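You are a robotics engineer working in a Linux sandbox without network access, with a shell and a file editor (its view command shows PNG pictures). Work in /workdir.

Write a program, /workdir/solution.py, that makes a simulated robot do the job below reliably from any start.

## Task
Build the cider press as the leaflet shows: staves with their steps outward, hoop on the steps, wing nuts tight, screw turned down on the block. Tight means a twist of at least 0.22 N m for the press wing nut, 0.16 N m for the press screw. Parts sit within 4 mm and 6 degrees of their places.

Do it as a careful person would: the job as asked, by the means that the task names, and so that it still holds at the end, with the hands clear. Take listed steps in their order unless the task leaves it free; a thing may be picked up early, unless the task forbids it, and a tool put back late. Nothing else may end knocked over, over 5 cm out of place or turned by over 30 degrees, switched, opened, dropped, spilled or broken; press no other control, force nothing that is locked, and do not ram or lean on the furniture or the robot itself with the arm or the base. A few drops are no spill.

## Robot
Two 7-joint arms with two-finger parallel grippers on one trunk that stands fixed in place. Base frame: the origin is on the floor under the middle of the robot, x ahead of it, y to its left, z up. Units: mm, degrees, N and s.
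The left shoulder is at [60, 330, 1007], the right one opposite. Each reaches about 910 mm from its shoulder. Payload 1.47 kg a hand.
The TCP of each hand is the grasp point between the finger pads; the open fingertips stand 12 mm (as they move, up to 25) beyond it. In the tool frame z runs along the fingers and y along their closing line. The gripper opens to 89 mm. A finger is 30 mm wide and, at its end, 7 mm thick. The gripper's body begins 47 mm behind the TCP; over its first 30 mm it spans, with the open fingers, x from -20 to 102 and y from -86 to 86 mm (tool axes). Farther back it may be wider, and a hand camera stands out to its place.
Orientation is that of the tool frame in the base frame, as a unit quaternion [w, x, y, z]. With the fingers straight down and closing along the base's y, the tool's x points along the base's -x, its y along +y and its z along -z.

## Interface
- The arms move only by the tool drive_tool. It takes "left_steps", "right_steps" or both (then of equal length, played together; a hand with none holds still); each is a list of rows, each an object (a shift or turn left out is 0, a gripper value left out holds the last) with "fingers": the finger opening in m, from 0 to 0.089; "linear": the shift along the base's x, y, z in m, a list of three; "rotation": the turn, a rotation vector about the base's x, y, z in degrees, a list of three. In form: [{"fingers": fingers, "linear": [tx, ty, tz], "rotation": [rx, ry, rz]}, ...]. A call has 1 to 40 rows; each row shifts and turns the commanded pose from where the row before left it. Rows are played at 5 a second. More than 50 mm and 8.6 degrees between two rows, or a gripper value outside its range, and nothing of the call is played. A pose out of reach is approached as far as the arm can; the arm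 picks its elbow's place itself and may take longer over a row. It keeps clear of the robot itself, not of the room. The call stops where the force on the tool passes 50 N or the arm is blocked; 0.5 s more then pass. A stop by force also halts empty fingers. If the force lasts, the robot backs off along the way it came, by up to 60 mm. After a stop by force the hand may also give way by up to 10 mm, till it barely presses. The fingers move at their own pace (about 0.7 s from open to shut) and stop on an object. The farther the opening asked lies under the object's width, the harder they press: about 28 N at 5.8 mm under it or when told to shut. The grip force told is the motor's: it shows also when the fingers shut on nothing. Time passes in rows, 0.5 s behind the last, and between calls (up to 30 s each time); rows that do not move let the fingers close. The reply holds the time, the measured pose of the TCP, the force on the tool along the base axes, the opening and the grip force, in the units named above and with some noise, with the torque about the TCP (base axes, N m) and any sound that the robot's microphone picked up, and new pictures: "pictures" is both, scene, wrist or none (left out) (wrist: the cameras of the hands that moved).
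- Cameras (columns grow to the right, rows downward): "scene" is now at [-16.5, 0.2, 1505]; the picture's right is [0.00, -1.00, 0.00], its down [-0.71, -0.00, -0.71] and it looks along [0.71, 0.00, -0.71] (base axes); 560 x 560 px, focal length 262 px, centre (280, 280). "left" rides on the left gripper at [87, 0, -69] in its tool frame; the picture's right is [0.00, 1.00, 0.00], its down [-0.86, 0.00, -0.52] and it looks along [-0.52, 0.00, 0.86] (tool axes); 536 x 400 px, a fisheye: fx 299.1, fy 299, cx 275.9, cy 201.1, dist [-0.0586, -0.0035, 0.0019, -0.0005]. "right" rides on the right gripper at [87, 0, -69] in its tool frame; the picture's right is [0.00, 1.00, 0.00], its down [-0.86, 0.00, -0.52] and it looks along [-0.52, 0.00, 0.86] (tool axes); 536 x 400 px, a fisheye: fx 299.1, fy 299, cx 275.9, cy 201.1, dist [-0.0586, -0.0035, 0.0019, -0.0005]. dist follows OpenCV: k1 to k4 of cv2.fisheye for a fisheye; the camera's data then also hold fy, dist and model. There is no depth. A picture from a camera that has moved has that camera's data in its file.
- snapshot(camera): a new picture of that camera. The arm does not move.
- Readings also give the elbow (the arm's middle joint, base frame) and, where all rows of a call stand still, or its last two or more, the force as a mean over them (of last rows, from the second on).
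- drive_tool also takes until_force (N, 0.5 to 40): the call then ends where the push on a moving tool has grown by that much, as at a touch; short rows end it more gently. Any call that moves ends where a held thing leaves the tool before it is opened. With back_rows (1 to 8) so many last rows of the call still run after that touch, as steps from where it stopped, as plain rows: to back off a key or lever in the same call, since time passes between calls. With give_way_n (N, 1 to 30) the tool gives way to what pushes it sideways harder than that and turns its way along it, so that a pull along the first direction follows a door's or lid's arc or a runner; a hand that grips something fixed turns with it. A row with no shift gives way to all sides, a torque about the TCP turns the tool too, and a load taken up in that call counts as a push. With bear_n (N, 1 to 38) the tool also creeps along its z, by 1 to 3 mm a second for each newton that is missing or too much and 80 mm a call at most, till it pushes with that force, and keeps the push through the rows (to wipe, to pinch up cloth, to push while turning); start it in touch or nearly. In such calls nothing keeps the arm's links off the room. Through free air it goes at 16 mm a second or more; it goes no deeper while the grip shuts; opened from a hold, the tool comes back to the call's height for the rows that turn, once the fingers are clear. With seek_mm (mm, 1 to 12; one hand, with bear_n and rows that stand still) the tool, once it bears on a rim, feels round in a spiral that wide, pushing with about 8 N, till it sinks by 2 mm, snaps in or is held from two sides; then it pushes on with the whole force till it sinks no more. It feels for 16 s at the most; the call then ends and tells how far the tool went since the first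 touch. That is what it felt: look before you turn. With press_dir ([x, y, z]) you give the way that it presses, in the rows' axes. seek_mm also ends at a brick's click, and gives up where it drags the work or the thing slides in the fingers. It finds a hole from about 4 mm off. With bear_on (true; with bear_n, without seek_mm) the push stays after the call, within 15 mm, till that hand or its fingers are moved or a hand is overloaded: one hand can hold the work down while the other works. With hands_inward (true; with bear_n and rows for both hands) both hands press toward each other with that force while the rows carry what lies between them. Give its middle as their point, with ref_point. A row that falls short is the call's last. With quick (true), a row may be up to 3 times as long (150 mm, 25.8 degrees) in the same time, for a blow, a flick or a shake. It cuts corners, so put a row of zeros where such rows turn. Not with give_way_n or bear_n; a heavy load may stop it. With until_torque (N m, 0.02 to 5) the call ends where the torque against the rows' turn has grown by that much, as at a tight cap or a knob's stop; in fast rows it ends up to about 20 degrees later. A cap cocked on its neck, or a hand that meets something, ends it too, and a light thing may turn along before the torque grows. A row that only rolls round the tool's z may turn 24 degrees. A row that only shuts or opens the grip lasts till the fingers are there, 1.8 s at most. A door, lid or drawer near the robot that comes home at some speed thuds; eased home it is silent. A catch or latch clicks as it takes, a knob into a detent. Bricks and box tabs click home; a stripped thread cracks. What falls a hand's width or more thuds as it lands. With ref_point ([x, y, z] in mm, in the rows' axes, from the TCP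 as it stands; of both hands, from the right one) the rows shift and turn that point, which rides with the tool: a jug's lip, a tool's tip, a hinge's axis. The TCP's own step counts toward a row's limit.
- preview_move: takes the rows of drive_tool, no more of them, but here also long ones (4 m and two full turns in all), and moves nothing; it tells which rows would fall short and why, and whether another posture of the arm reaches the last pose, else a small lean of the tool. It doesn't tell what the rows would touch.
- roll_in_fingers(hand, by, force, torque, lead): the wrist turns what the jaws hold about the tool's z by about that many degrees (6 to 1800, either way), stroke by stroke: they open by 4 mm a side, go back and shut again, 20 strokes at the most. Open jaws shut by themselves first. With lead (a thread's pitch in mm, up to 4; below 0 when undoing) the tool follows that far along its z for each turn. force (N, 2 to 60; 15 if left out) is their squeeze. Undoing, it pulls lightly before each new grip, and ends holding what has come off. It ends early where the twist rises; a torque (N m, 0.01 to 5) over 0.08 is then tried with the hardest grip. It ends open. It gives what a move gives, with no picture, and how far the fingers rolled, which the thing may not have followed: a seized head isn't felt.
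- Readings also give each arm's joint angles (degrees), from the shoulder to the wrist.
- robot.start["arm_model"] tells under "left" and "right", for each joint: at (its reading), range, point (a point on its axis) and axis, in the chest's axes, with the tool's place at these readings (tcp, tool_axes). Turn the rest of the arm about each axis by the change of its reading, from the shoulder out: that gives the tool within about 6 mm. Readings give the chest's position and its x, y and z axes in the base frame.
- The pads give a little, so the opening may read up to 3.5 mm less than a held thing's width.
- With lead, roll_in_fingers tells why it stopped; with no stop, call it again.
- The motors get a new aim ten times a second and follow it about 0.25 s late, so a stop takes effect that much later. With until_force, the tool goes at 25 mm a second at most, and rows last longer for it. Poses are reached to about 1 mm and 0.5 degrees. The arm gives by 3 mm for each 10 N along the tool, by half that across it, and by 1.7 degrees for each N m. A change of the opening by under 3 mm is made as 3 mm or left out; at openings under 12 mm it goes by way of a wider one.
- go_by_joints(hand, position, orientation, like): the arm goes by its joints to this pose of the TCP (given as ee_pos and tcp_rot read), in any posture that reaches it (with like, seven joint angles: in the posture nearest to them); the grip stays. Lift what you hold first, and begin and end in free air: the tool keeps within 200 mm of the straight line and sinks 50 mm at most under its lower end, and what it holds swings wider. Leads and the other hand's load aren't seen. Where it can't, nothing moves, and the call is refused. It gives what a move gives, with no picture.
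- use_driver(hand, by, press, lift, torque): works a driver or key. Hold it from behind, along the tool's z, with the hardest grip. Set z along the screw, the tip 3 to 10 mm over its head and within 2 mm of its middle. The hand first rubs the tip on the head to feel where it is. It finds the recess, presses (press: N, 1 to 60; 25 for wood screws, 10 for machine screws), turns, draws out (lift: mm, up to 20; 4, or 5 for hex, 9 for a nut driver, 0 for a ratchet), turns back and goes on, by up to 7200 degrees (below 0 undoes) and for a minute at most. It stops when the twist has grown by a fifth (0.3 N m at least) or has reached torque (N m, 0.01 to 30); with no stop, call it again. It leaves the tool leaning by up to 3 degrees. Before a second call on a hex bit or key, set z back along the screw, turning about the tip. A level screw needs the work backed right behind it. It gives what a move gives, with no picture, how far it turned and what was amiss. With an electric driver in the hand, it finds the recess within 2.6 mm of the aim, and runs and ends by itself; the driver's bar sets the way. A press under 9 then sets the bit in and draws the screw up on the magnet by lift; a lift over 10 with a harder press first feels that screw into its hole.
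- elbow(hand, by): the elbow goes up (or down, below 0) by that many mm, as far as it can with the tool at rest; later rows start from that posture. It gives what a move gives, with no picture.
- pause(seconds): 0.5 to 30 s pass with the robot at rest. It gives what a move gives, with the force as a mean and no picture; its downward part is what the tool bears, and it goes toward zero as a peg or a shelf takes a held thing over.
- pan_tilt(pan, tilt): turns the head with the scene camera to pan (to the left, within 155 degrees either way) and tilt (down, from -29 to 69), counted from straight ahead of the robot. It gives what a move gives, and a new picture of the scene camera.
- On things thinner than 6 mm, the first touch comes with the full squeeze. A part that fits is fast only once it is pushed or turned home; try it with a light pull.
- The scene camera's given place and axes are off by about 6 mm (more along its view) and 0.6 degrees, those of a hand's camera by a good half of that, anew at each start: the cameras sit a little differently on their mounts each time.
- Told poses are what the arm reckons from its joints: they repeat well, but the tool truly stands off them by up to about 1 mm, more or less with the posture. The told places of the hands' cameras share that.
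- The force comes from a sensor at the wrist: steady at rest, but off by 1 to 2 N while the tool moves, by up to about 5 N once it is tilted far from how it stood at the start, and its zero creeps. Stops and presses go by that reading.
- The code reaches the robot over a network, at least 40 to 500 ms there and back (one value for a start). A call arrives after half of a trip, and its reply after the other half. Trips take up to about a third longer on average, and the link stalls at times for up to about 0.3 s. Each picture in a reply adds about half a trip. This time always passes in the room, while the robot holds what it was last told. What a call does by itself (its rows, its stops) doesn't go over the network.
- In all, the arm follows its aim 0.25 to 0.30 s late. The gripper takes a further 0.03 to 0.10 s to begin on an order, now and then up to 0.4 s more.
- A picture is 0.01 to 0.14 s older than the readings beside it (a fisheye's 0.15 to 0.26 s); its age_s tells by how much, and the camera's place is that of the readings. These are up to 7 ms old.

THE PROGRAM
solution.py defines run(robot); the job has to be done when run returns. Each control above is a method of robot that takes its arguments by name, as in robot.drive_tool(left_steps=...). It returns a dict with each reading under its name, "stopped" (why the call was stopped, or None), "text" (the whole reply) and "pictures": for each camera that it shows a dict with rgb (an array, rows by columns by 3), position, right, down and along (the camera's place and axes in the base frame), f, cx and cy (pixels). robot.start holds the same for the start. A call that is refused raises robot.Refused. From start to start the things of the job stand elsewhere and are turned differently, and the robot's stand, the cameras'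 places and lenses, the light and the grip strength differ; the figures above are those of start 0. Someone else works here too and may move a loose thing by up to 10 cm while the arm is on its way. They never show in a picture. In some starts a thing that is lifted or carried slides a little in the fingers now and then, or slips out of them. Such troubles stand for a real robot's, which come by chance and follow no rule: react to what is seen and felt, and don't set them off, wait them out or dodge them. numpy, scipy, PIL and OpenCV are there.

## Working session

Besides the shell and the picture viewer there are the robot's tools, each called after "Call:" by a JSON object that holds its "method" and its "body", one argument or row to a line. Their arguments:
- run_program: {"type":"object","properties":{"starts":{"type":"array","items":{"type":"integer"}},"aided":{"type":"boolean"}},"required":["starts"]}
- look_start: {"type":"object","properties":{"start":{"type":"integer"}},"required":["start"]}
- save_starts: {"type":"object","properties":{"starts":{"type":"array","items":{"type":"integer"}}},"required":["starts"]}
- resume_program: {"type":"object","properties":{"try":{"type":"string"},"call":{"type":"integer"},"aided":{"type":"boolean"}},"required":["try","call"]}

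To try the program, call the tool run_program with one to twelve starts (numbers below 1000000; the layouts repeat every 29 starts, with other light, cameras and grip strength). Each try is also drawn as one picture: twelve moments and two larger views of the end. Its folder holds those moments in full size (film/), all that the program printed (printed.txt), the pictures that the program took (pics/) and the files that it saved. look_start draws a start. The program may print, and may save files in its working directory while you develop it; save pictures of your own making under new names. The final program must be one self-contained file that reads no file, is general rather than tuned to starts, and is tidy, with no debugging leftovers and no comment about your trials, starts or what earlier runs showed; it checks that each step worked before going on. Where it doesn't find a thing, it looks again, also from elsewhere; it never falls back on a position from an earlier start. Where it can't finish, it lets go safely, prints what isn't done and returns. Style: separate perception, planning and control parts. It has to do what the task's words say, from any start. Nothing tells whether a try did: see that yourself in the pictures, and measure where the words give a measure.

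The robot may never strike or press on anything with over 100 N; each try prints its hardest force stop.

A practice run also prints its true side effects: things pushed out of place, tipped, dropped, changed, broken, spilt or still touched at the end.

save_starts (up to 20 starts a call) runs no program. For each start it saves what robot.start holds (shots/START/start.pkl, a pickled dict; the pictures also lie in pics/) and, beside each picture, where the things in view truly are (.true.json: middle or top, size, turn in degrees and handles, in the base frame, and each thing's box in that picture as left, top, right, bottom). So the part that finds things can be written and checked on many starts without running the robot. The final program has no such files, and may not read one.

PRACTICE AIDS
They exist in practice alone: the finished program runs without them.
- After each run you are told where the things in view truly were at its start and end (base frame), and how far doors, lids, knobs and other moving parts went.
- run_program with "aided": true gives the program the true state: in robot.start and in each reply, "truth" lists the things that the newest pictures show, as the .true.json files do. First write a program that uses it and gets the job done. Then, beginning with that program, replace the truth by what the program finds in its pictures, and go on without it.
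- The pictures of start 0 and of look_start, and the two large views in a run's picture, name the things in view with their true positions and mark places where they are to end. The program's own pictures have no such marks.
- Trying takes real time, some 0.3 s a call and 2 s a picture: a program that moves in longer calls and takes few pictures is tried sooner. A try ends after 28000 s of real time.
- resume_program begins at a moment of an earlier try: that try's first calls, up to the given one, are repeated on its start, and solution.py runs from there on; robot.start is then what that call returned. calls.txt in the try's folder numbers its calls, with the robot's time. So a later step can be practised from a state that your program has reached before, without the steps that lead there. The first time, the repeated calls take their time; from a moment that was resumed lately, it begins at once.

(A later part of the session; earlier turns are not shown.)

```bash
cd /workdir && cat src/f_bench.py src/g_planning.py
```

```text
# ======================================================================================
# Perception: what stands where
# ======================================================================================

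STANDING = (4, 4, 0.01, 0.01, 0.01, 4)      # spread of a guess for a thing that stands on the table
SURE = 0.2                                  # least quality of a sighting that is believed


class Trouble(Exception):
    """A step did not go as planned."""


class Thing:
    def __init__(self, shape, pose):
        self.shape, self.pose = shape, pose
        self.fitted = False

    @property
    def middle(self):
        return carry(self.pose, self.shape.middle)


class Bench:
    """The table and all that is known to be on it."""

    def __init__(self, press):
        self.press = Thing(PRESS, press)
        self.height = press[2, 3]
        self.things = [self.press]

    def loose(self, shape):
        return [thing for thing in self.things if thing.shape is shape and not thing.fitted]

    def blockers(self, *skip):
        return [(thing.shape, thing.pose) for thing in self.things if thing not in skip]

    def around(self, point, reach, skip=()):
        return [thing for thing in self.things
                if thing not in skip and np.linalg.norm(thing.middle - point) < reach + thing.shape.size]

    def apart(self, points, skip, far):
        """How far the points stay from the things, or `far` if that is less."""
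        middle = (points.min(0) + points.max(0)) / 2
        for thing in self.around(middle, np.linalg.norm(points.max(0) - middle) + far, skip):
            far = thing.shape.gap(carry(inverse(thing.pose), points), far)
        return far

    def room(self, shape, pose, skip=(), far=50.0, step=7.0):
        """How far a shape at a pose stays from the table and from the things."""
        points = carry(pose, shape.skin(step))
        return self.apart(points, skip, min(far, points[:, 2].min() - self.height))

    def fine_room(self, shape, pose, skip=(), far=12.0):
        """The same, exact enough for fingers that reach in between parts."""
        least = self.room(shape, pose, skip, far, 3.0)
        for thing in self.around(pose[:3, 3], 80, skip) if least > 0 else ():
            least = shape.gap(carry(inverse(pose) @ thing.pose, thing.shape.skin()), least)
        return least

    def find(self, pictures, shape, area=WORK_AREA, rests=(np.eye(4),), count=3):
        """The best sighting of a further thing of this shape in the area, or None."""
        blockers = self.blockers()
        guesses = [guess for rest in rests
                   for guess in proposals(pictures, shape, shift(z=self.height) @ rest, area, blockers, count)]
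        guesses = sorted(guesses, key=lambda guess: -guess[0])[:count]
        sightings = [Sighting(pictures, shape, pose, STANDING, blockers) for _, pose in guesses]
        sightings = [seen for seen in sightings
                     if seen.quality > SURE and self.room(shape, seen.pose, far=0, step=4.0) > -2]
        return max(sightings, key=lambda seen: seen.quality, default=None)

    def take_stock(self, pictures, wanted):
        """Looks for each shape that is wanted, large ones first, and returns those not found."""
        missing = []
        for shape in sorted(wanted, key=lambda shape: -shape.size):
            seen = self.find(pictures, shape, count=4 if shape is FULL_RACK else 2)
            if seen is None:
                missing.append(shape)
            else:
                self.things += [Thing(part, seen.pose @ at) for part, at in CONTENTS.get(shape, [(shape, np.eye(4))])]
        return missing


def find_press(pictures, height):
    """The pose of the press with its long side across the robot's view, or None."""
    guesses = proposals(pictures, PRESS, shift(z=height), WORK_AREA, [], 2)
    seen = max((Sighting(pictures, PRESS, pose, (5, 5, 5, 0.01, 0.01, 3), []) for _, pose in guesses),
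               key=lambda seen: seen.support)
    turn = heading(seen.pose)
    return seen.pose @ spin(z=wrap(turn, 180) - turn) if seen.support > 0.35 else None


# ======================================================================================
# Planning: reach and routes
# ======================================================================================

SHOULDERS = {'left': np.array([60.0, 330.0, 1007.0]), 'right': np.array([60.0, -330.0, 1007.0])}
FULL_STRETCH = 641.0        # from the shoulder to the wrist
FULL_OPENING = 89.0
FREE_AREA = ((520, 760), (-560, 560))       # where things may be set down for a new grip
CAMERA_PLACE, CAMERA_AXIS = np.array([87.0, 0.0, -69.0]), np.array([-0.517, 0.0, 0.856])


def aimed(direction, tilt):
    """A tool that points down, tilted toward a direction, with its camera on that side."""
    return spin(z=direction) @ spin(y=-tilt) @ spin(x=180)


def view_of(target, distance, direction, tilt):
    """The tool's pose from which its camera looks at a point."""
    turn = aimed(direction, tilt)
    return moved(turn, target - carry(turn, distance * CAMERA_AXIS + CAMERA_PLACE))


def stretch(side, pose):
    """Distance from the shoulder to the wrist joint, which stands off the tool's axis."""
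    line = pose[:3, 3] - 247 * pose[:3, 2] - SHOULDERS[side]
    along = line @ pose[:3, 2]
    return np.hypot(along, np.linalg.norm(line - along * pose[:3, 2]) - 76)


def bearing(side, point):
    line = point[:2] - SHOULDERS[side][:2]
    return np.degrees(np.arctan2(line[1], line[0]))


def state_of(side, pose, twist=0.0):
    """A tool pose as x, y, z, the hand's direction and two numbers for its lean.

    The direction lies within half a turn of the arm's own plus the twist, so a straight line
    between two states never takes the last joint past its end.
    """
    axis = np.cross(-UP, pose[:3, 2])
    angle = np.degrees(np.arctan2(np.linalg.norm(axis), -pose[2, 2]))
    tilt = axis * angle / (np.linalg.norm(axis) + 1e-9)
    ahead = bearing(side, pose[:3, 3]) + twist
    return np.r_[pose[:3, 3], ahead + wrap(heading(spin(*-tilt) @ pose) - ahead), tilt[:2]]


def pose_of(state):
    return shift(*state[:3]) @ spin(*state[4:]) @ aimed(state[3], 0)


def strain(side, pose):
    """What it costs an arm to hold a pose: 0 for an easy one, infinite out of reach."""
    reach, state = stretch(side, pose), state_of(side, pose)
    twist = abs(state[3] - bearing(side, state))
    if not 250 < reach < FULL_STRETCH:
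        return np.inf
    return (max(0, reach - 600) / 20) ** 2 + (max(0, twist - 150) / 25) ** 2


def travel(a, b):
    """About the longest way that a point of the hand goes between two states."""
    return np.linalg.norm(b[:3] - a[:3]) + 2.0 * abs(b[3] - a[3]) + 3.5 * np.linalg.norm(b[4:] - a[4:])


def waypoints(states):
    """Poses along straight lines between states, close enough to leave no doubt about the way round."""
    return [pose_of(a + (b - a) * share) for a, b in zip(states, states[1:])
            for share in np.linspace(0, 1, int(travel(a, b) / 250) + 2)[1:]]


class Router:
    """Finds a way through free air for a hand and its load."""
    MARGIN = 13.0

    def __init__(self, bench, side, body, skip, start, goal):
        self.bench, self.side, self.body, self.skip = bench, side, body, skip
        self.start, self.goal = start, goal
        self.nearest = min(start[0], goal[0], FREE_AREA[0][0]) - 1
        self.ends = [(end, self.room(end), stretch(side, pose_of(end))) for end in (self.start, self.goal)]

    def room(self, state):
        return self.bench.room(self.body, pose_of(state), self.skip)

    def slack(self, state):
        """Room beyond the margin, which is smaller near an end that has little room itself."""
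        farthest = max(FULL_STRETCH - 8, *(end[2] + 1 for end in self.ends))
        if state[0] < self.nearest or stretch(self.side, pose_of(state)) > farthest:
            return -1
        return self.room(state) - min(self.MARGIN, *(room - 1.5 + 0.06 * travel(state, end) for end, room, _ in self.ends))

    def advance(self, a, b):
        """The state farthest toward b that a straight move from a reaches, and whether it is b."""
        length, gone, safe = travel(a, b) + 1e-6, 0.0, a
        while True:
            state = a + (b - a) * gone / length
            slack = self.slack(state)
            if slack < 0 or gone == length:
                return (safe, False) if slack < 0 else (b, True)
            safe, gone = state, min(length, gone + 4 + 0.8 * slack)

    def extend(self, tree, target):
        """Adds a straight move toward a target to the nearest branch; gives the branch and whether it got there."""
        branch = min(tree, key=lambda way: travel(way[-1], target))
        state, there = self.advance(branch[-1], target)
        if there or travel(branch[-1], state) > 8:
            branch = branch + [state]
            tree.append(branch)
        return branch, there

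    def grow(self, dice):
        """Two trees of straight moves grow from the ends, upward and toward the robot first, till they meet."""
        trees = [[[self.start]], [[self.goal]]]
        for count in range(700):
            mine, other = trees[count % 2], trees[1 - count % 2]
            scale = dice.choice([15, 40, 100])
            base = mine[dice.integers(len(mine))][-1]
            if dice.random() < 0.3:
                base = base + (other[0][0] - base) * dice.random()
            target = base + scale * (dice.normal(size=6) * [0.8, 0.8, 0.5, 0.1, 0.05, 0.05] + [-0.5, 0, 0.7, 0, 0, 0])
            known = len(mine)
            branch = self.extend(mine, target)[0]
            if len(mine) > known:
                facing, met = self.extend(other, branch[-1])
                if met:
                    return (branch + facing[-2::-1])[::1 - 2 * (count % 2)]
        return None

    def shorten(self, way, dice):
        for _ in range(6 * (len(way) - 2)):
            k = dice.integers(1, len(way) - 1)
            if self.advance(way[k - 1], way[k + 1])[1]:
                del way[k]
                if len(way) == 2:
                    break
            else:
                share = dice.random()
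                nearer = way[k] + 0.4 * (share * way[k - 1] + (1 - share) * way[k + 1] - way[k])
                if self.advance(way[k - 1], nearer)[1] and self.advance(nearer, way[k + 1])[1]:
                    way[k] = nearer
        return way

    def way(self, seed=0):
        """The corners of a free way, as states, or None."""
        if self.advance(self.start, self.goal)[1]:
            return [self.start, self.goal]
        dice = np.random.default_rng(seed)
        way = self.grow(dice)
        return way and self.shorten(way, dice)

    def poses(self, way):
        """A pose for each row: short rows where there is little room, and a rest at each corner."""
        poses = []
        for a, b in zip(way, way[1:]):
            move, share = b - a, 0.0
            longest = 1 / max(np.linalg.norm(move[:3]) / 45, (abs(move[3]) + np.linalg.norm(move[4:])) / 8, 1)
            while share < 1:
                room = min(self.room(a + move * min(1, share + ahead)) for ahead in (0, longest))
                share = min(1, share + min(longest, (8 + room) / (travel(a, b) + 1e-6)))
                poses.append(pose_of(a + move * share))
            poses += [poses[-1]] * (1 if self.room(b) > 30 else 2)
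        return poses


# ======================================================================================
# Planning: grips and moves
# ======================================================================================

class Grip:
    """A way to hold a part: the tool in the part's frame, with the fingertips' middle at a point."""

    def __init__(self, point, direction, tilt, width, opening, cost=0.0, bank=0.0):
        self.pose = shift(*point) @ spin(*bank * toward(direction)) @ aimed(direction, tilt) @ shift(z=-fingertip(width))
        self.width, self.opening, self.cost = width, opening, cost


def stave_grips():
    """By the faces or the edges of the tongue; the shallow grips are for gaps between other staves."""
    for tilt in (-40, -35, -30, -25, -20, -15, -10, 0, 10, 13, 15, 17, 20, 25, 30, 35, 40, 45):
        cost = abs(tilt - 18) / 40 + max(0, abs(tilt) - 35) / 10
        sine, cosine, lead = abs(np.sin(np.radians(tilt))), np.cos(np.radians(tilt)), np.sign(tilt)
        for direction, less in itertools.product((-90, 90), (0, 3)):
            point = [-3, 0, STAVE_HEIGHT - min(14, 22.5 - 15 * sine) + less] + 3 * lead * toward(direction)
            yield Grip(point, direction, tilt, 8, 20, cost + less / 5)
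        for direction in (0, 180):
            for depth, more in ((30, 0.7), (13, 1.5)):
                point = [-3, 0, STAVE_HEIGHT - depth + 15 * sine] + (15 * cosine - 2) * lead * toward(direction)
                yield Grip(point, direction, tilt, 28, 42, cost + more)


def hoop_grips():
    for around, side, tilt in itertools.product(range(0, 360, 10), (-1, 1), range(10, 50, 5)):
        if abs(wrap(around - 90, 180)) > 25:
            direction, sine = around + side * 90, np.sin(np.radians(tilt))
            point = 74.8 * toward(around) + (22 - 14 + 15 * sine) * UP + 8 * sine * toward(direction)
            yield Grip(point, direction, tilt, 5, 24, tilt / 30)


def block_grips():
    for direction, tilt in itertools.product(range(0, 360, 15), (25, 30, 35, 40)):
        yield Grip(6 * toward(direction) + 110 * UP, direction, tilt, 36, 60, tilt / 40)


def beam_grips():
    """The beam's weight hangs best under a grip whose tips are a little past its middle."""
    for direction, tilt in itertools.product((-90, 90), (10, 30, 44, 46, 48, 50, 52, 54, 56)):
        for ahead in (-50, -35, -20, 0, 10, 20, 30, 45, 60):
            point = ahead * toward(direction) + (2 + 15 * np.sin(np.radians(tilt))) * UP
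            yield Grip(point, direction, tilt, 36, 50, ((ahead - tilt / 5) / 15) ** 2)


def collar_grips():
    for direction, tilt in itertools.product(range(0, 360, 15), (10, 15, 20, 25)):
        point = 6 * toward(direction) + (1.6 + 15 * np.sin(np.radians(tilt))) * UP
        yield Grip(point, direction, tilt, 26, 42, tilt / 10)


def nut_grips():
    for direction, tilt in itertools.product((0, 180), (-20, -15, -8, 0, 8, 15, 20, 28)):
        yield Grip((11 + 15 * abs(np.sin(np.radians(tilt)))) * UP, direction, tilt, 4, 26, abs(tilt - 12) / 10)


def screw_grips():
    """By the hub, or by one arm of the round bar, on which the hand can also lean sideways."""
    for direction in (0, 180):
        for tilt in (20, 28, 33, 38, 45):
            yield Grip(6 * toward(direction) + 86 * UP, direction, tilt, 22, 44, tilt / 30)
        for tilt, bank in itertools.product((10, 25), (-50, -40, -30, 30, 40, 50)):
            under = carry(spin(*bank * toward(direction)), -9 * UP)
            yield Grip(96 * UP - 27 * toward(direction) + under, direction, tilt, 13, 44, 3 + abs(bank) / 30, bank)


class Kind:
    """How the parts of one shape are handled.

    entry: how far over its seat a part first meets what guides it; drop: from how far over the
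    seat it may be let go; pitch: spacing of the tries at a hole that it missed; lift: how far
    it must rise to be free of its holder; turns: the turns about its seat's z that will do.
    """

    def __init__(self, name, shape, grips, entry, pitch, drop=0, lift=25, turns=range(0, 360, 15)):
        self.name, self.shape, self.grips = name, shape, list(grips)
        self.entry, self.pitch, self.drop, self.lift, self.turns = entry, pitch, drop, lift, turns


KINDS = {kind.shape: kind for kind in (
    Kind('stave', STAVE, stave_grips(), entry=TRAY - SLOT_FLOOR, pitch=1.5, drop=14, lift=30, turns=[0]),
    Kind('hoop', HOOP, hoop_grips(), entry=STAVE_HEIGHT - STEP_HEIGHT, pitch=1.5, drop=18, turns=[0, 180]),
    Kind('block', BLOCK, block_grips(), entry=100, pitch=4),
    Kind('crossbeam', BEAM, beam_grips(), entry=POST_TOP - SHOULDER, pitch=1.2, drop=16, turns=[0, 180]),
    Kind('collar', COLLAR, collar_grips(), entry=26, pitch=1.0),
    Kind('wing nut', NUT, nut_grips(), entry=9, pitch=0.8),
    Kind('screw', SCREW, screw_grips(), entry=31.5, pitch=1.0, lift=48))}

HOVER = 12.0        # a part waits so far over its entry while the camera checks it
APPROACH = 45.0     # the open hand waits so far over its grip


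class Move:
    """One arm takes a thing with a grip and brings it to a seat, letting go `drop` over it."""

    def __init__(self, side, thing, grip, seat, entry):
        self.side, self.thing, self.grip, self.seat, self.entry = side, thing, grip, seat, entry
        self.kind = KINDS[thing.shape]
        self.drop = 0.0


def tightness(room):
    return np.inf if room < 0.8 else 4 / room


class Mover:
    """Weighs the ways to take things and to set them down, as the bench stands now."""

    def __init__(self, bench):
        self.bench = bench
        self.known = {}

    def room(self, opening, tool, skip):
        skip = skip if np.linalg.norm(skip.middle - tool[:3, 3]) < 150 else None
        key = (round(opening), id(skip), *np.round(tool[:3].ravel(), 2))
            self.known[key] = self.bench.fine_room(whole_hand(round(opening)), tool, [skip])

    def taking(self, side, thing, grip, closely):
        """The cost of taking a thing; what the hand might touch counts only when weighed closely."""
        tool = thing.pose @ grip.pose
        cost = strain(side, tool) + strain(side, moved(tool, max(APPROACH, KINDS[thing.shape].lift) * UP))
        for opening, rise in ((grip.opening, 0), (grip.width, 0), (grip.opening, APPROACH)) if closely else ():
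            if cost < np.inf:
                cost += tightness(self.room(opening, moved(tool, rise * UP), thing)) / 2
        return cost

    def setting(self, move, closely):
        """The cost of setting a thing on its seat; weighed closely, it also settles the drop."""
        tool, top = move.seat @ move.grip.pose, move.entry + HOVER
        cost = strain(move.side, moved(tool, move.kind.drop * UP)) + strain(move.side, moved(tool, top * UP))
        if cost == np.inf or not closely:
            return cost
        opening = move.grip.width + 5
        drops = np.arange(0, min(move.kind.drop, move.entry) + 1, 1.0)
        least = np.inf
        for drop in drops if self.room(opening, moved(tool, drops[-1] * UP), move.thing) > 0 else ():
            if drop / 5 < least:
                here = tightness(self.room(opening, moved(tool, drop * UP), move.thing)) + drop / 5
                least, move.drop = min((least, move.drop), (here, drop))
        cost += least
        for rise in ((top + move.drop) / 2, top):
            if cost < np.inf:
                cost += tightness(self.room(opening, moved(tool, rise * UP), move.thing)) / 2
        return cost

    def cost(self, move, closely):
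        cost = move.grip.cost + self.setting(move, closely)
        return cost if cost == np.inf else cost + self.taking(move.side, move.thing, move.grip, closely)

    def best(self, things, seats, entry, count=3):
        """The cheapest few moves that bring one of the things to one of the seats."""
        moves = []
        for side, grip in itertools.product(SHOULDERS, KINDS[things[0].shape].grips):
            taken = [(self.taking(side, thing, grip, False), thing) for thing in things]
            for seat in seats if min(cost for cost, _ in taken) < np.inf else ():
                cost = grip.cost + self.setting(Move(side, things[0], grip, seat, entry), False)
                moves += [(cost + more, Move(side, thing, grip, seat, entry)) for more, thing in taken]
        return cheapest(moves, lambda move: self.cost(move, True), count)

    def spots(self, thing):
        """Free places on the table, nearest first."""
        spots = [shift(x, y, self.bench.height) for x in np.arange(*FREE_AREA[0], 35) for y in np.arange(*FREE_AREA[1], 40)]
        spots.sort(key=lambda spot: np.linalg.norm(spot[:2, 3] - thing.pose[:2, 3]))
        for spot, turn in itertools.product(spots, range(0, max(thing.shape.period, 90), 30)):
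            pose = spot @ spin(z=turn)
            points = carry(pose, thing.shape.skin())
            if points[:, 0].min() > FREE_AREA[0][0] - 20 and self.bench.apart(points, [thing], 26) > 25:
                yield pose

    def detours(self, things, seats, entry, count=3):
        """Moves to a free spot, from which the thing can be brought to a seat with another grip."""
        thing, kind = things[0], KINDS[things[0].shape]
        finals = [Move(side, thing, grip, seat, entry) for side in SHOULDERS for grip in kind.grips for seat in seats]
        finals = cheapest([(move.grip.cost + self.setting(move, False), move) for move in finals],
                          lambda move: move.grip.cost + self.setting(move, True), 8)
        moves = []
        for spot in self.spots(thing) if finals else ():
            there = Thing(thing.shape, spot)
            then = cheapest([(cost + self.taking(move.side, there, move.grip, False), (cost, move)) for cost, move in finals
                             if self.taking(move.side, there, move.grip, False) < 1.5],
                            lambda final: final[0] + self.taking(final[1].side, there, final[1].grip, True), 1)
            moves += [(cost + then[0][0], move) for cost, move in self.best(things, [spot], 0, 1)] if then else []
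            if len(moves) >= 4 * count:
                break
        return sorted(moves, key=lambda pair: pair[0])[:count]


def cheapest(choices, true_cost, count):
    """The best few of (least cost, choice) pairs; true costs are worked out only where they can matter."""
    good = []
    for least, choice in sorted(choices, key=lambda pair: pair[0]):
        if least == np.inf or (len(good) == count and least + 1.2 >= good[-1][0]):
            break
        cost = true_cost(choice)
        if cost < np.inf:
            good = sorted(good + [(cost, choice)], key=lambda pair: pair[0])[:count]
    return good
```

```bash
cd /workdir && cat src/h_control.py src/i_job.py
```

```text
# ======================================================================================
# Control: one arm
# ======================================================================================

HOME_JOINTS = [0, -10, 0, 90, 0, 100, 0]


class Dropped(Trouble):
    """The held thing left the fingers."""


class Arm:
    def __init__(self, robot, side):
        self.robot, self.side = robot, side
        self.sign = 1 if side == 'left' else -1
        self.home = shift(480, 400 * self.sign, 1100) @ aimed(0, 20)
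        self.mount, self.camera_places = Mount(), []
        self.load = self.held = None        # the thing in the fingers, and its pose in the tool frame
        self.note(robot.start)

    def note(self, reply):
        self.reply = reply
        w, x, y, z = self.read('tcp_rot')
        self.pose = shift(*self.read('ee_pos'))
        self.pose[:3, :3] = Rotation.from_quat([x, y, z, w]).as_matrix()

    def read(self, name):
        return np.array(self.reply[f'{self.side}_{name}'], float)

    @property
    def opening(self):
        return float(self.read('grip_width'))

    @property
    def state(self):
        return state_of(self.side, self.pose, self.sign * self.read('joint angles')[6])

    def rows(self, poses):
        poses = [self.pose, *poses]
        return [{'linear': ((b[:3, 3] - a[:3, 3]) / 1000).tolist(), 'rotation': turn_between(a, b).tolist()}
                for a, b in zip(poses, poses[1:])]

    def play(self, rows, look=False, **options):
        """Plays rows, and tells whether they ran to their end."""
        for k in range(0, len(rows), 40):
            wish = {'pictures': 'wrist'} if look and k + 40 >= len(rows) else {}
            self.note(self.robot.drive_tool(**{f'{self.side}_steps': rows[k:k + 40]}, **wish, **options))
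            if self.reply['stopped']:
                if self.load and 'left the tool' in self.reply['stopped']:
                    raise Dropped(f'the {KINDS[self.load.shape].name} slipped out of the fingers')
                return False
        return True

    def reaches(self, poses):
        return 'every row is in reach' in self.robot.preview_move(**{f'{self.side}_steps': self.rows(poses)})

    def follow(self, poses):
        """Moves through free air."""
        if not self.play(self.rows(poses)):
            raise Trouble(f'the {self.side} arm was held up on its way')
        if np.linalg.norm(self.pose[:3, 3] - poses[-1][:3, 3]) > 6 or np.linalg.norm(turn_between(self.pose, poses[-1])) > 3:
            raise Trouble(f'the {self.side} arm fell short')

    def line(self, goal, step):
        count = int(max(np.linalg.norm(goal[:3, 3] - self.pose[:3, 3]) / step,
                        np.linalg.norm(turn_between(self.pose, goal)) / min(step / 2, 8))) + 1
        return [blend(self.pose, goal, (k + 1) / count) for k in range(count)]

    def slide(self, goal, step=12.0):
        """A short, straight move."""
        self.follow(self.line(goal, step))

    def feel(self, goal, force=5.0, step=4.0):
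        """A slow, straight move that ends at a touch; tells whether the way was free."""
        return self.play(self.rows(self.line(goal, step)), until_force=force)

    def set_fingers(self, opening):
        self.play([{'fingers': min(opening, FULL_OPENING) / 1000}])

    def rest(self):
        """Stands still for a moment, which gives steady readings of force and torque."""
        self.play([{}] * 2)

    def go_home(self):
        """Takes up the home pose by the joints, which also gives the elbow its best place."""
        x, y, z, w = Rotation.from_matrix(self.home[:3, :3]).as_quat().tolist()
        self.note(self.robot.go_by_joints(hand=self.side, position=self.home[:3, 3].tolist(),
                                          orientation=[w, x, y, z], like=HOME_JOINTS))

    def look(self):
        """A picture by the hand's camera, taken at rest."""
        self.play([{}] * 2, look=True)
        picture = Picture(self.reply['pictures'][self.side], self.mount, self.opening)
        if self.mount.table is None:
            self.camera_places.append(inverse(self.pose) @ picture.told)
            places = np.array(self.camera_places)
            self.mount.told = shift(*places[:, :3, 3].mean(0))
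            self.mount.told[:3, :3] = Rotation.from_matrix(places[:, :3, :3]).mean().as_matrix()
        self.pose = picture.tool
        return picture


# ======================================================================================
# Control: the job
# ======================================================================================

TABLE_HEIGHT = 740.0        # roughly; the pictures give it exactly
SUPPLIES = [LEAFLET, FULL_RACK, FULL_RACK, HOOP, BLOCK, BEAM, COLLAR, COLLAR, NUT, NUT, FULL_STAND]

# Views of the left hand as (point, distance, direction, tilt); those of the right are their mirror images.
TABLE_VIEWS = [((640, 400, 0), 390, 10, 31), ((850, 330, 0), 390, 0, 42), ((590, 60, 0), 390, -30, 31)]
PRESS_VIEWS = [((0, -10, TRAY), 345, 15, 60), ((0, -10, TRAY), 340, -25, 45), ((0, -10, TRAY), 350, -60, 55)]

IN_HAND = (2.5, 0.4, 2.5, 0.5, 2.5, 0.6)    # spread of a held part's pose along the tool's axes
SLID = (7, 1, 9, 2, 9, 2)                   # the same after a slide in the fingers


class Thread:
    """A part that is turned home with the two fingers as a fork round its wings or bar.

    end: height of the part over the press's foot when it is home; twist: the torque to reach, N m.
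    The fork's tips stand `level` over the part's underside, `gap` apart, and leave the part's way
    for the stroke back by opening to `wide` and rising by `hop`.
    """

    def __init__(self, pitch, end, twist, level, gap, wide, hop, tilt, ahead):
        self.pitch, self.end, self.twist = pitch, end, twist
        self.level, self.gap, self.wide, self.hop, self.tilt, self.ahead = level, gap, wide, hop, tilt, ahead


THREADS = {NUT: Thread(pitch=1.5, end=224, twist=0.42, level=14, gap=13, wide=46, hop=0, tilt=16, ahead=0),
           SCREW: Thread(pitch=2.5, end=170, twist=0.3, level=87, gap=29, wide=89, hop=18, tilt=26, ahead=4)}

# The leaflet's steps: each part with its seat in the frame of the press.
STEPS = ([(STAVE, spin(z=angle) @ shift(SLOT_RING, 0, SLOT_FLOOR))
          for angle in (0, 30, 60, 90, 120, 150, -30, -60, -90, -120, -150, 180)]
         + [(HOOP, shift(z=SLOT_FLOOR + STEP_HEIGHT)), (BLOCK, shift(z=TRAY)), (BEAM, shift(z=SHOULDER))]
         + [(COLLAR, shift(0, side * POST_SPAN, 216)) for side in (1, -1)]
         + [(NUT, shift(0, side * POST_SPAN, 233)) for side in (1, -1)] + [(SCREW, shift(z=184.5))])


def hole_search(pitch):
    """Sideways offsets at which to try a hole, nearest first."""
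    spots = [pitch * (i * toward(0) + j * toward(60)) for i in range(-3, 4) for j in range(-3, 4)]
    return sorted(spots, key=lambda spot: (round(np.linalg.norm(spot), 2), np.arctan2(spot[1], spot[0])))


def misfit(shape, pose, seat):
    """How far a part is from its seat, in mm at its middle and in degrees."""
    off = inverse(seat) @ pose
    turn = abs(wrap(heading(off), shape.period))
    return np.linalg.norm(carry(off, shape.middle) - shape.middle), max(lean(off), turn)


class Job:
    def __init__(self, robot):
        self.robot = robot
        self.arms = {side: Arm(robot, side) for side in SHOULDERS}
        self.bench = None

    # ---- getting about

    def go(self, arm, goal, opening=None):
        """Takes a hand and its load to a pose by a free way, once the other arm is out of it."""
        for other in self.arms.values():
            if other is not arm:
                self.park(other)
        if opening is not None and abs(opening - arm.opening) > 2:
            arm.set_fingers(opening)
        body = whole_hand(round(arm.opening))
        if arm.load:
            body = Shape(*body.pieces, *arm.load.shape.placed(arm.held))
        router = Router(self.bench, arm.side, body, [arm.load], arm.state, state_of(arm.side, goal))
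        for seed in range(3):
            way = router.way(seed)
            if way and arm.reaches(waypoints(way)):
                return arm.follow(router.poses(way))
        raise Trouble(f'the {arm.side} arm has no free way')

    def park(self, arm):
        if np.linalg.norm(arm.pose[:3, 3] - arm.home[:3, 3]) > 10:
            self.go(arm, arm.home)
            arm.go_home()

    # ---- looking round

    def take_views(self, arm, views, origin):
        pictures = []
        for point, distance, direction, tilt in views:
            arm.slide(view_of(origin + np.multiply(point, (1, arm.sign, 1)), distance, arm.sign * direction, tilt), 45)
            pictures.append(arm.look())
        arm.slide(arm.home, 45)
        return pictures

    def survey(self):
        """Finds the press, calibrates the hands' cameras on it and finds the parts."""
        for arm in self.arms.values():
            arm.go_home()
            arm.set_fingers(FULL_OPENING)
        pictures = [p for arm in self.arms.values() for p in self.take_views(arm, TABLE_VIEWS, TABLE_HEIGHT * UP)]
        learn_table_colour(pictures, TABLE_HEIGHT)
        press = find_press(pictures, TABLE_HEIGHT)
        if press is None:
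            raise Trouble('the press was not found')
        pictures += [p for arm in self.arms.values() for p in self.take_views(arm, PRESS_VIEWS, press[:3, 3])]
        press = calibrate(pictures, press)
        if press is None:
            raise Trouble('the cameras could not be calibrated')
        self.bench = Bench(press)
        self.bench.take_stock(pictures, SUPPLIES)

    def see(self, picture, thing, guess, spreads, axes=np.eye(4)):
        """The thing in a picture, sought ever wider round a guess; None if it isn't there."""
        blockers = self.bench.blockers(thing)
        sightings = []
        for spread in spreads:
            sightings.append(Sighting([picture], thing.shape, guess, spread, blockers, axes))
            if sightings[-1].support > 0.6 and sightings[-1].quality > SURE:
                break
        seen = max(sightings, key=lambda seen: seen.quality)
        return seen if seen.quality > SURE else None

    def check_load(self, arm, picture):
        """Updates how the load sits in the fingers."""
        seen = self.see(picture, arm.load, picture.tool @ arm.held, (IN_HAND, SLID), picture.tool)
        if seen is None:
            raise Trouble(f'the {KINDS[arm.load.shape].name} is not seen in the fingers')
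        arm.load.pose = seen.pose
        arm.held = inverse(picture.tool) @ seen.pose

    def offset(self, picture):
        """How far the press seems shifted from this posture of the arm, whose reckoning is not exact."""
        press = self.bench.press
        seen = Sighting([picture], PRESS, press.pose, (0.8, 0.8, 0.4, 0.02, 0.02, 0.02), self.bench.blockers(press))
        return seen.pose @ inverse(press.pose) if seen.support > 0.3 else np.eye(4)

    # ---- taking

    def take(self, move):
        arm, thing, grip = self.arms[move.side], move.thing, move.grip
        self.go(arm, moved(thing.pose @ grip.pose, APPROACH * UP), grip.opening)
        seen = self.see(arm.look(), thing, thing.pose, ((1.5, 1.5, 0.3, 0.2, 0.2, 2), (5, 5, 0.3, 0.2, 0.2, 6)))
        if seen is None:
            raise Trouble(f'the {move.kind.name} is no longer where it was')
        thing.pose = seen.pose
        tool = thing.pose @ grip.pose
        arm.slide(moved(tool, 30 * UP))
        if not arm.feel(tool) and arm.pose[2, 3] > tool[2, 3] + 1.5:
            arm.slide(moved(tool, APPROACH * UP))
            raise Trouble(f'the fingers met something over the {move.kind.name}')
        arm.set_fingers(0)
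        if not -3.5 < arm.opening - grip.width < 2:
            arm.set_fingers(grip.opening)
            arm.slide(moved(tool, APPROACH * UP))
            raise Trouble(f'the fingers missed the {move.kind.name}')
        arm.load, arm.held = thing, shift(*(inverse(arm.pose) @ tool)[:3, 3] * (1, 0, 1)) @ inverse(grip.pose)
        arm.slide(moved(arm.pose, move.kind.lift * UP), 6)
        self.check_load(arm, arm.look())

    # ---- setting down

    def line_up(self, arm, move):
        """Brings the load just over its entry, by the camera; gives the seat as seen from there."""
        for count in range(4):
            picture = arm.look()
            self.check_load(arm, picture)
            seat = self.offset(picture) @ move.seat if move.entry else move.seat
            goal = moved(seat, (move.entry + 4) * UP)
            exact = np.linalg.norm((arm.load.pose - goal)[:2, 3]) < 0.5 and misfit(arm.load.shape, arm.load.pose, goal)[1] < 0.7
            arm.slide(goal @ inverse(arm.held), 6)
            if count and exact or not move.entry:
                break
        return seat

    def height(self, arm, seat):
        """How far the load is over a seat."""
        return (arm.pose @ arm.held)[2, 3] - seat[2, 3]

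    def enter(self, arm, move, seat, tries):
        """Feels for the hole round the place where it was seen; tells whether the load went in."""
        over = moved(seat, (move.entry + 3) * UP) @ inverse(arm.held)
        for count, aside in enumerate(hole_search(move.kind.pitch)[:tries]):
            if count:
                arm.slide(moved(arm.pose, (over[2, 3] - arm.pose[2, 3]) * UP), 4)
                arm.slide(moved(arm.pose, (over[:3, 3] + aside - arm.pose[:3, 3])), 4)
            arm.feel(moved(arm.pose, -9 * UP), 4, 2.5)
            if self.height(arm, seat) < move.entry - 3:
                return True
        arm.slide(over, 4)
        return False

    def lower(self, arm, move, seat, idle_force):
        """Lowers the load to where it is let go, giving way to what rubs on it."""
        for _ in range(6):
            left = self.height(arm, seat) - move.drop
            if left < 0.5 or arm.feel(moved(arm.pose, -(left + (0 if move.drop else 1.5)) * UP)):
                return
            if self.height(arm, seat) - move.drop < 1.5:
                return
            arm.rest()
            aside = (arm.read('contact_force') - idle_force) * (1, 1, 0) * 0.15
            arm.slide(moved(arm.pose, np.clip(aside, -1, 1) + 0.8 * UP))

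    def let_go(self, arm, grip):
        """Opens the fingers as far as there is room, and draws the hand up."""
        thing, arm.load = arm.load, None
        thing.pose = arm.pose @ arm.held
        openings = np.linspace(grip.opening, grip.width + 5, 4)
        arm.set_fingers(next((o for o in openings if self.bench.fine_room(whole_hand(round(o)), arm.pose, [thing]) > 2),
                             openings[-1]))
        up = next((moved(arm.pose, rise * UP) for rise in (APPROACH, 35) if stretch(arm.side, moved(arm.pose, rise * UP)) < FULL_STRETCH),
                  moved(arm.pose, 25 * UP))
        arm.slide(up, 6)

    def set_down(self, move):
        arm, thing = self.arms[move.side], move.thing
        self.go(arm, moved(move.seat, (move.entry + HOVER) * UP) @ inverse(arm.held))
        for tries in (1, 7, 19):
            seat = self.line_up(arm, move)
            arm.rest()
            idle_force = arm.read('contact_force')
            if not move.entry or self.enter(arm, move, seat, tries):
                break
        else:
            raise Trouble(f'the {move.kind.name} does not go in')
        self.lower(arm, move, seat, idle_force)
        self.let_go(arm, move.grip)
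        picture = arm.look()
        seen = self.see(picture, thing, seat, ((1, 1, 1, 0.7, 0.7, 1), (2, 2, 6, 3, 3, 3)))
        if seen is None:
            raise Trouble(f'the {move.kind.name} is not where it was set down')
        thing.pose = seen.pose
        return misfit(thing.shape, seen.pose, seat)

    # ---- the steps

    def choose(self, things, seats, entry):
        """The best move toward a seat that the arm can make."""
        mover = Mover(self.bench)
        for plan in (mover.best, mover.detours):
            for _, move in plan(things, seats, entry):
                arm = self.arms[move.side]
                stops = [moved(move.thing.pose @ move.grip.pose, rise * UP) for rise in (APPROACH, 0)]
                stops += [moved(move.seat @ move.grip.pose, rise * UP) for rise in (move.entry + HOVER, move.drop)]
                if arm.reaches(waypoints([arm.state] + [state_of(move.side, stop) for stop in stops])):
                    return move
        raise Trouble(f'no grip brings the {KINDS[things[0].shape].name} to its place')

    def fit(self, shape, seat):
        """Brings a part of this shape to its seat."""
        kind = KINDS[shape]
        for _ in range(3):
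            move = self.choose(self.bench.loose(shape), [seat @ spin(z=turn) for turn in kind.turns], kind.entry)
            self.take(move)
            off, turned = self.set_down(move)
            if move.entry:
                if off > 3.2 or turned > 5:
                    raise Trouble(f'the {kind.name} sits {off:.1f} mm and {turned:.1f} degrees off')
                move.thing.fitted = True
                return move.thing
        raise Trouble(f'the {kind.name} could not be brought within reach')

    def twist(self, arm, axis):
        """The torque on the tool about an upright axis."""
        lever = (arm.pose[:3, 3] - axis) / 1000
        return arm.read('wrist_torque')[2] + np.cross(lever, arm.read('contact_force'))[2]

    def screw_home(self, thing, seat):
        """Turns a nut or the screw down, half a turn at a stroke, and tightens it."""
        thread, name = THREADS[thing.shape], KINDS[thing.shape].name
        axis, level = seat[:3, 3] * (1, 1, 0), thing.pose[2, 3]
        end = self.bench.height + thread.end
        arm = self.arms['left' if axis[1] > self.bench.press.pose[1, 3] + 50 else 'right']
        direction = bearing(arm.side, axis)

        def fork(roll, rise=0.0):
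            point = axis + (max(level, end) + thread.level + rise) * UP + thread.ahead * toward(direction)
            return moved(aimed(direction, thread.tilt) @ spin(z=roll) @ shift(z=-fingertip(thread.gap)), point)

        def roll_to(start, stop, step, **options):
            count = int(abs(stop - start) / step) + 1
            free = arm.play([{'rotation': (arm.pose[:3, 2] * (stop - start) / count).tolist()}] * count, **options)
            return free, stop + wrap(heading(inverse(fork(stop)) @ arm.pose))

        roll = wrap(direction - heading(thing.pose) - 10, 180) + 10
        self.go(arm, fork(roll, 35), thread.wide)
        for _ in range(int(2 * (level - end) / thread.pitch) + 8):
            arm.slide(fork(roll), 8)
            arm.set_fingers(thread.gap)
            idle = self.twist(arm, axis)
            free, reached = roll_to(roll, 100, 15, until_torque=0.15)
            level -= (reached - roll) / 360 * thread.pitch
            if not free:
                break
            arm.set_fingers(thread.wide)
            if thread.hop:
                arm.slide(fork(100, thread.hop))
            roll = roll_to(100, -80, 23)[1]
        else:
            raise Trouble(f'the {name} does not come tight')
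        for _ in range(25):
            arm.rest()
            loaded = self.twist(arm, axis)
            if loaded - idle > thread.twist:
                break
            reached = roll_to(reached, reached + 2, 3)[1]
        roll_to(reached, reached - 8, 3)
        arm.rest()
        twist = loaded - self.twist(arm, axis)
        arm.set_fingers(thread.wide)
        arm.slide(moved(arm.pose, 35 * UP), 8)
        guess = shift(*axis[:2], end) @ spin(z=direction - reached)
        seen = self.see(arm.look(), thing, guess, ((0.7, 0.7, 1, 0.3, 0.3, 8), (1, 1, 6, 0.5, 0.5, 15)))
        thing.pose = seen.pose if seen else guess
        return twist

    def step(self, shape, seat):
        seat = self.bench.press.pose @ seat
        thing = self.fit(shape, seat)
        if shape in THREADS:
            self.screw_home(thing, seat)

    def build(self):
        self.survey()
        for shape, seat in STEPS:
            self.step(shape, seat)
        for arm in self.arms.values():
            self.park(arm)


def run(robot):
    Job(robot).build()
```

```bash
cd /workdir && cat dev/dbg.py build.py; cat dev/pv.py; ls runs dev
```

```text
# ---------------- development wrapper ----------------
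import pickle, time, traceback, base64
np.set_printoptions(suppress=True, precision=1, linewidth=200)
NAMES = {v: k for k, v in list(globals().items()) if isinstance(v, Shape)}
LOG = open('log.txt', 'w'); T0 = time.time(); ST = {'n': 0, 't': 0, 'pic': 0, 'k': 0}
def log(*a): print('%4d %5.0f' % (ST['n'], ST['t']), *a, file=LOG, flush=True)
class Proxy:
    def __init__(s, r): s.r = r; s.start = r.start; s.Refused = r.Refused
    def __getattr__(s, name):
        f = getattr(s.r, name)
        def g(**k):
            ST['n'] += 1; out = f(**k); ST['t'] = out.get('time', ST['t'])
            extra = [l for l in out['text'].split('\n') if not l.startswith(('left_', 'right_', 'time', 'chest', 'head', 'every row', 'truth'))]
            if name == 'drive_tool' and (extra or 'until_force' in k):
                h = 'left' if 'left_steps' in k else 'right'
                log('    >', h[0], np.array(out[h + '_ee_pos']), 'F', out[h + '_contact_force'], 'M', out[h + '_wrist_torque'], 'w', out[h + '_grip_width'], [e[:12] + e[28:75] if e.startswith('stopped') else e[:120] for e in extra])
            elif extra: log('    >', name, [e[:200] for e in extra])
            return out
        return g
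def six(P, Q): return np.r_[P[:3, 3] - Q[:3, 3], turn_between(Q, P)]
def overlay(picture, shape, pose, blockers, name):
    o = Outline(picture, shape, pose, picture.hand() + blockers); L = inverse(picture.pose) @ pose
    im = cv2.resize(picture.raw[:, :, ::-1], None, fx=2, fy=2, interpolation=cv2.INTER_CUBIC)
    if len(o.points) > 3:
        o.match(L, 2); good = (np.abs(o.misses(L)) < .9) & (o.strength > .3)
        for p, g in zip(o.project(L)[0], good): cv2.circle(im, tuple(int(v) for v in np.rint(((p + .5) * 2 - .5) * 8)), 7, (255, 255, 0) if g else (255, 0, 255), -1, cv2.LINE_AA, 3)
    cv2.imwrite(name + '.jpg', im)
_pi = Picture.__init__
def pi(s, data, *a):
    _pi(s, data, *a); s.raw = np.asarray(data['rgb']); s.data = data; s.n = ST['n']
Picture.__init__ = pi
_si = Sighting.__init__
def si(s, pictures, shape, guess, spread, blockers, axes=np.eye(4)):
    _si(s, pictures, shape, guess, spread, blockers, axes); d = six(s.pose, guess); d = np.r_[d[:3] @ axes[:3, :3], d[3:] @ axes[:3, :3]]
    log('   see', NAMES.get(shape, '?'), len(pictures), 'd', d, 's%.2f a%.2f n%d' % (s.support, s.agreement, s.count), 'err', s.error, s.pose[:3, 3] if len(pictures) > 1 else '')
    if len(pictures) == 1:
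        p = pictures[0]; ST['k'] += 1; name = 'o%04d_%s_%d' % (p.n, NAMES.get(shape, 'x'), ST['k'])
        if shape is not PRESS or s.support < .5: overlay(p, shape, s.pose, blockers, name)
        pickle.dump(dict(data=p.data, opening=p.opening, mount=vars(p.mount), shape=NAMES.get(shape), guess=guess, spread=spread, blockers=[(NAMES.get(a), b) for a, b in blockers], axes=axes, pose=s.pose), open(name + '.pkl', 'wb'))
Sighting.__init__ = si
def wrapm(cls, name, before=None, after=None):
    f = getattr(cls, name)
    def g(s, *a, **k):
        if before: log(name, *before(s, *a))
        try: out = f(s, *a, **k)
        except Trouble as e: log('!!', name, repr(e)); raise
        if after: log(' ' + name, '->', *after(s, out, *a))
        return out
    setattr(cls, name, g)
def desc(m):
    a, z = m.thing.pose @ m.grip.pose, m.seat @ m.grip.pose
    return (m.kind.name, m.side, m.thing.pose[:3, 3], 'to', m.seat[:3, 3], 'h%.0f>%.0f tilt%.0f w%d drop%.0f st%.0f/%.0f' % (state_of(m.side, a)[3], state_of(m.side, z)[3], np.degrees(np.arcsin(z[2, 0])), m.grip.width, m.drop, stretch(m.side, a), stretch(m.side, moved(z, (m.entry + HOVER) * UP))))
wrapm(Job, 'take', lambda s, m: desc(m), lambda s, o, m: ('w', s.arms[m.side].opening, 'q', s.arms[m.side].read('joint angles').round(), 'F', s.arms[m.side].read('contact_force')))
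wrapm(Job, 'enter', None, lambda s, o, arm, m, seat, *a: (o, 'h%.1f' % s.height(arm, seat)))
wrapm(Job, 'lower', None, lambda s, o, arm, m, seat, *a: ('h%.1f' % s.height(arm, seat),))
wrapm(Job, 'set_down', None, lambda s, o, m: (np.array(o),))
wrapm(Job, 'screw_home', None, lambda s, o, *a: (o,))
wrapm(Job, 'twist', None, lambda s, o, *a: ('%.3f' % o,))
def save(job, k):
    pickle.dump(dict(k=k, n=ST['n'], t=ST['t'], things=[(NAMES[t.shape], t.pose, t.fitted) for t in job.bench.things], mounts={h: vars(a.mount) for h, a in job.arms.items()}), open('state%02d.pkl' % k, 'wb'))
_step = Job.step
def step(s, shape, seat, *a):
    k = next(i for i, x in enumerate(STEPS) if x[1] is seat); save(s, k); log('== step', k, NAMES[shape], 'real %.0f' % (time.time() - T0)); ST['step'] = k
    if k >= LAST: raise SystemExit
    return _step(s, shape, seat, *a)
Job.step = step
_run = run
def run(robot):
    global STEPS
    if STATE:
        st = pickle.loads(base64.b64decode(STATE)); ST['n'] = st['n']
        def survey(job):
            job.bench = Bench(st['things'][0][1])
            for n, p, f in st['things'][1:]: t = Thing(globals()[n], p); t.fitted = f; job.bench.things.append(t)
            for h, a in job.arms.items(): vars(a.mount).update(st['mounts'][h])
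        Job.survey = survey; st2 = Job.step
        Job.step = lambda s, shape, seat, *a: st2(s, shape, seat, *a) if next(i for i, x in enumerate(STEPS) if x[1] is seat) >= st['k'] else None
    try: _run(Proxy(robot)); print('end')
    except SystemExit: print('stopped at', LAST)
    except Exception as e: traceback.print_exc(file=LOG); print('step', ST.get('step'), repr(e)[:200])
    log('real %.0f' % (time.time() - T0)); LOG.close()
#!/usr/bin/env python3
"""build.py            -> final solution.py;   build.py dbg [LAST] [run step] -> with the development wrapper (and a state to resume from)"""
import sys,glob,base64,pickle
s=''.join(open(f).read() for f in sorted(glob.glob('/workdir/src/[a-z]_*.py')))
if len(sys.argv)>1:
    st=None
    if len(sys.argv)>3:
        raw=open(f'/workdir/runs/{sys.argv[3]}/state{int(sys.argv[4]):02d}.pkl','rb').read(); d=pickle.loads(raw); print('resume at call',d['n'],'time',d['t']); st=base64.b64encode(raw)
    s+=f'\nLAST={sys.argv[2] if len(sys.argv)>2 else 99}\nSTATE={st!r}\n'+open('/workdir/dev/dbg.py').read()
open('/workdir/solution.py','w').write(s); compile(s,'solution.py','exec')
# dev helpers on top of the src modules
import glob,pickle,json,sys,time
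for f in sorted(glob.glob('/workdir/src/[a-z]_*.py')): exec(compile(open(f).read(),f,'exec'))
np.set_printoptions(suppress=True,precision=2,linewidth=170)
def toolpose(rd,h):
    q=rd[h+'_tcp_rot']; T=shift(*rd[h+'_ee_pos']); T[:3,:3]=Rotation.from_quat(list(q[1:])+[q[0]]).as_matrix(); return T
def loadpics(run,names):
    mounts={'left':Mount(),'right':Mount()}; out={}; acc={'left':[],'right':[]}
    for n in names:
        d=pickle.load(open(f'/workdir/runs/{run}/{n}.pkl','rb')); rd=d['read']
        h=min(('left','right'),key=lambda h:np.linalg.norm(np.array(rd[h+'_ee_pos'])-d['pic']['position']))
        p=Picture(d['pic'],mounts[h],rd[h+'_grip_width']); p.h=h; p.truth=d.get('truth'); p.raw=d['pic']['rgb']; out[n]=p; acc[h].append(inverse(toolpose(rd,h))@p.told)
    for h in acc:
        if acc[h]:
            m=shift(*np.median([a[:3,3] for a in acc[h]],0)); m[:3,:3]=Rotation.from_matrix([a[:3,:3] for a in acc[h]]).mean().as_matrix(); mounts[h].told=m
    return out,mounts
def draw(items,scale=4,pad=12,maxs=520):
    "items: list of (outline, local pose) of one picture"
    pic=items[0][0].picture; px=np.vstack([o.project(l)[0] for o,l in items if len(o.points)] or [np.array([[268.,200]])])
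    lo=np.maximum(px.min(0)-pad,0).astype(int); hi=np.minimum(px.max(0)+pad,pic.size).astype(int); scale=min(scale,maxs/(hi-lo).max())
    im=np.clip(pic.raw,0,255).astype(np.uint8)[lo[1]:hi[1],lo[0]:hi[0],::-1]; im=cv2.resize(im,None,fx=scale,fy=scale,interpolation=cv2.INTER_CUBIC)
    for o,l in items:
        if not len(o.points): continue
        good=(np.abs(o.misses(l))<.9)&(o.strength>.3)
        for p,g in zip(o.project(l)[0],good): cv2.circle(im,tuple(np.rint(((p-lo+.5)*scale-.5)*8).astype(int)),7,(255,255,0) if g else (255,0,255),-1,cv2.LINE_AA,3)
    return im
def sheet(ims,cols,out='/workdir/v/a.png'):
    rows=[]
    for i in range(0,len(ims),cols):
        r=ims[i:i+cols]; h=max(m.shape[0] for m in r); rows.append(np.hstack([np.pad(m,((0,h-m.shape[0]+2),(0,2),(0,0))) for m in r]))
    w=max(r.shape[1] for r in rows); cv2.imwrite(out,np.vstack([np.pad(r,((0,0),(0,w-r.shape[1]),(0,0))) for r in rows]))
ZSD=30
def six(x): return shift(*x[:3])@spin(*x[3:6])
def bundle(pics,mounts,P0,verbose=False,fingers=False):
    outs=[];ps=[]
    for p in pics:
        o=Outline(p,PRESS,P0,p.hand()); L=inverse(p.pose)
        if len(o.points)<150: continue
        f=Fit([o],lambda x:[L@nudged(P0,x)],[4,4,3,.4,.4,.4]).search().settle()
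        if verbose: print(f.x,f.support,f.count)
        if f.support>.5: outs.append(o);ps.append(p)
    n=len(ps)
    def place(x):
        P=nudged(P0,[x[0],x[1],x[2],0,0,x[3]]); E={'left':six(x[4:10]),'right':six(x[10:16])}
        return [inverse(moved(p.told,x[16+3*k:19+3*k])@E[p.h])@P for k,p in enumerate(ps)]
    f=Fit(outs,place,[30,30,ZSD,10]+[3,3,3,.5,.5,.5]*2+[.1]*(3*n)).settle((0,0,0,2,2))
    x=f.x; mounts['left'].error=six(x[4:10]); mounts['right'].error=six(x[10:16]); P=nudged(P0,[x[0],x[1],x[2],0,0,x[3]])
    return P,f
def dimfit(make,prm,groups,free=(3,3,.01,.01,.01,3),it=5,show=True,reach=(4,3,2.5,2,2,2,2),jit=.4,sd=3.):
    """groups: list of [pose, pictures, blockers]; fits shape numbers prm (dict) and poses"""
    keys=list(prm); v=np.array([prm[k] for k in keys],float); nk=len(keys); mk=lambda v: make(**dict(zip(keys,v)))
    npic=sum(len(g[1]) for g in groups); J=np.zeros((npic,3))
    for r in reach[:it]:
        S=mk(v); dS=[mk(v+1e-3*u) for u in np.eye(nk)]; A=[];b=[];w=[];items=[];k=0
        for gi,g in enumerate(groups):
            for p in g[1]:
                P=moved(g[0],J[k]); o=Outline(p,S,P,p.hand()+list(g[2]),spacing=2.0137); L=inverse(p.pose)@P
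                if len(o.points)>3:
                    o.match(L,r); m=o.misses(L); eye=inverse(L)[:3,3]; step=2.0137*np.linalg.norm(eye-S.middle)/p.focal[0]; M=np.zeros((len(m),nk+6*len(groups)+3*npic)); pts=o.points
                    for j,s in enumerate(dS):
                        q=s.edges(eye,step)[0]
                        if len(q)==len(o.keep) and np.abs(q[o.keep]-pts).max()<.1: o.points=q[o.keep]; M[:,j]=(o.misses(L)-m)/1e-3
                    o.points=pts
                    for j in range(6): M[:,nk+6*gi+j]=(o.misses(inverse(p.pose)@nudged(P,1e-3*np.eye(6)[j]))-m)/1e-3
                    M[:,nk+6*len(groups)+3*k:][:,:3]=M[:,nk+6*gi:][:,:3]
                    A.append(M);b.append(m);w.append(o.strength);items.append((o,L))
                k+=1
        A=np.vstack(A);b=np.concatenate(b);w=np.concatenate(w); pr=np.r_[[sd]*nk,list(free)*len(groups),[jit/3]*(3*npic)]**-2.; d=np.zeros(A.shape[1]); x0=np.r_[np.zeros(nk+6*len(groups)),J.ravel()]
        for sc in (2,1,.6,.6):
            ww=w/(1+((b+A@d)/sc)**2); N=A.T@(A*ww[:,None])+np.diag(pr); d=-np.linalg.solve(N,A.T@(ww*b)+pr*x0)
        v=v+d[:nk]; J+=d[nk+6*len(groups):].reshape(-1,3)
        for gi,g in enumerate(groups): g[0]=nudged(g[0],d[nk+6*gi:][:6])
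    e=np.sqrt(np.diag(np.linalg.inv(N)))
    print(', '.join(f'{k}={a:.2f}({b_:.2f})' for k,a,b_ in zip(keys,v,e)),'support',np.mean(w*(np.abs(b)<.9)).round(2))
    return dict(zip(keys,v)),items
def cal(s,run=None,names=None):
    P,E=pickle.load(open('/workdir/dev/cal.pkl','rb'))[s]
    pics,m=loadpics(run or (f'015_start{s}' if s!=1 else '004_start1'),names or ([h+str(i) for h in 'lr' for i in range(6)] if s!=1 else 'p0 p1 p2 p3 p4 k0 k1 k2 h0 h1 c0 b0 b1 w0 w1 n0 n1 leaf0 leaf1'.split()))
    for h in m: m[h].error=E[h]
    learn_table_colour(list(pics.values()),740)
    return pics,P

def classes(p):
    c=p.colours(); im=sum(c[k][...,None]*np.array(v) for k,v in dict(table=(0,70,0),wood=(0,110,200),brass=(0,140,50),red=(0,0,255),dark=(255,0,0),steel=(255,255,255)).items())
    return np.clip(im*(.35+.65*p.free()[...,None]),0,255).astype(np.uint8)
dev:
bench0.pkl
bench3.pkl
bench5.pkl
bench8.pkl
cal.pkl
cal004.npy
cam.py
dbg.py
e1.py
e10.py
e11.py
e12.py
e13.py
e2.py
e3.py
e4.py
e5.py
e6.py
e7.py
e8.py
e9.py
kin.py
lib0.py
lib1.py
meas.py
mont.py
pv.py
t1.py
t10.py
t11.py
t12.py
t2.py
t3.py
t4.py
t5.py
t6.py
t7.py
t8.py
t9.py

runs:
002_start1
003_start1
004_start1
005_start1
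006_start1
007_start1
008_start1
009_start1
010_start1
011_start1
012_start1
013_start1
014_start1
015_start0
015_start2
015_start3
015_start4
015_start5
015_start6
015_start7
015_start8
016_start1
```

```bash
cd /workdir && ./build.py dbg
```

```text
(no output)
```

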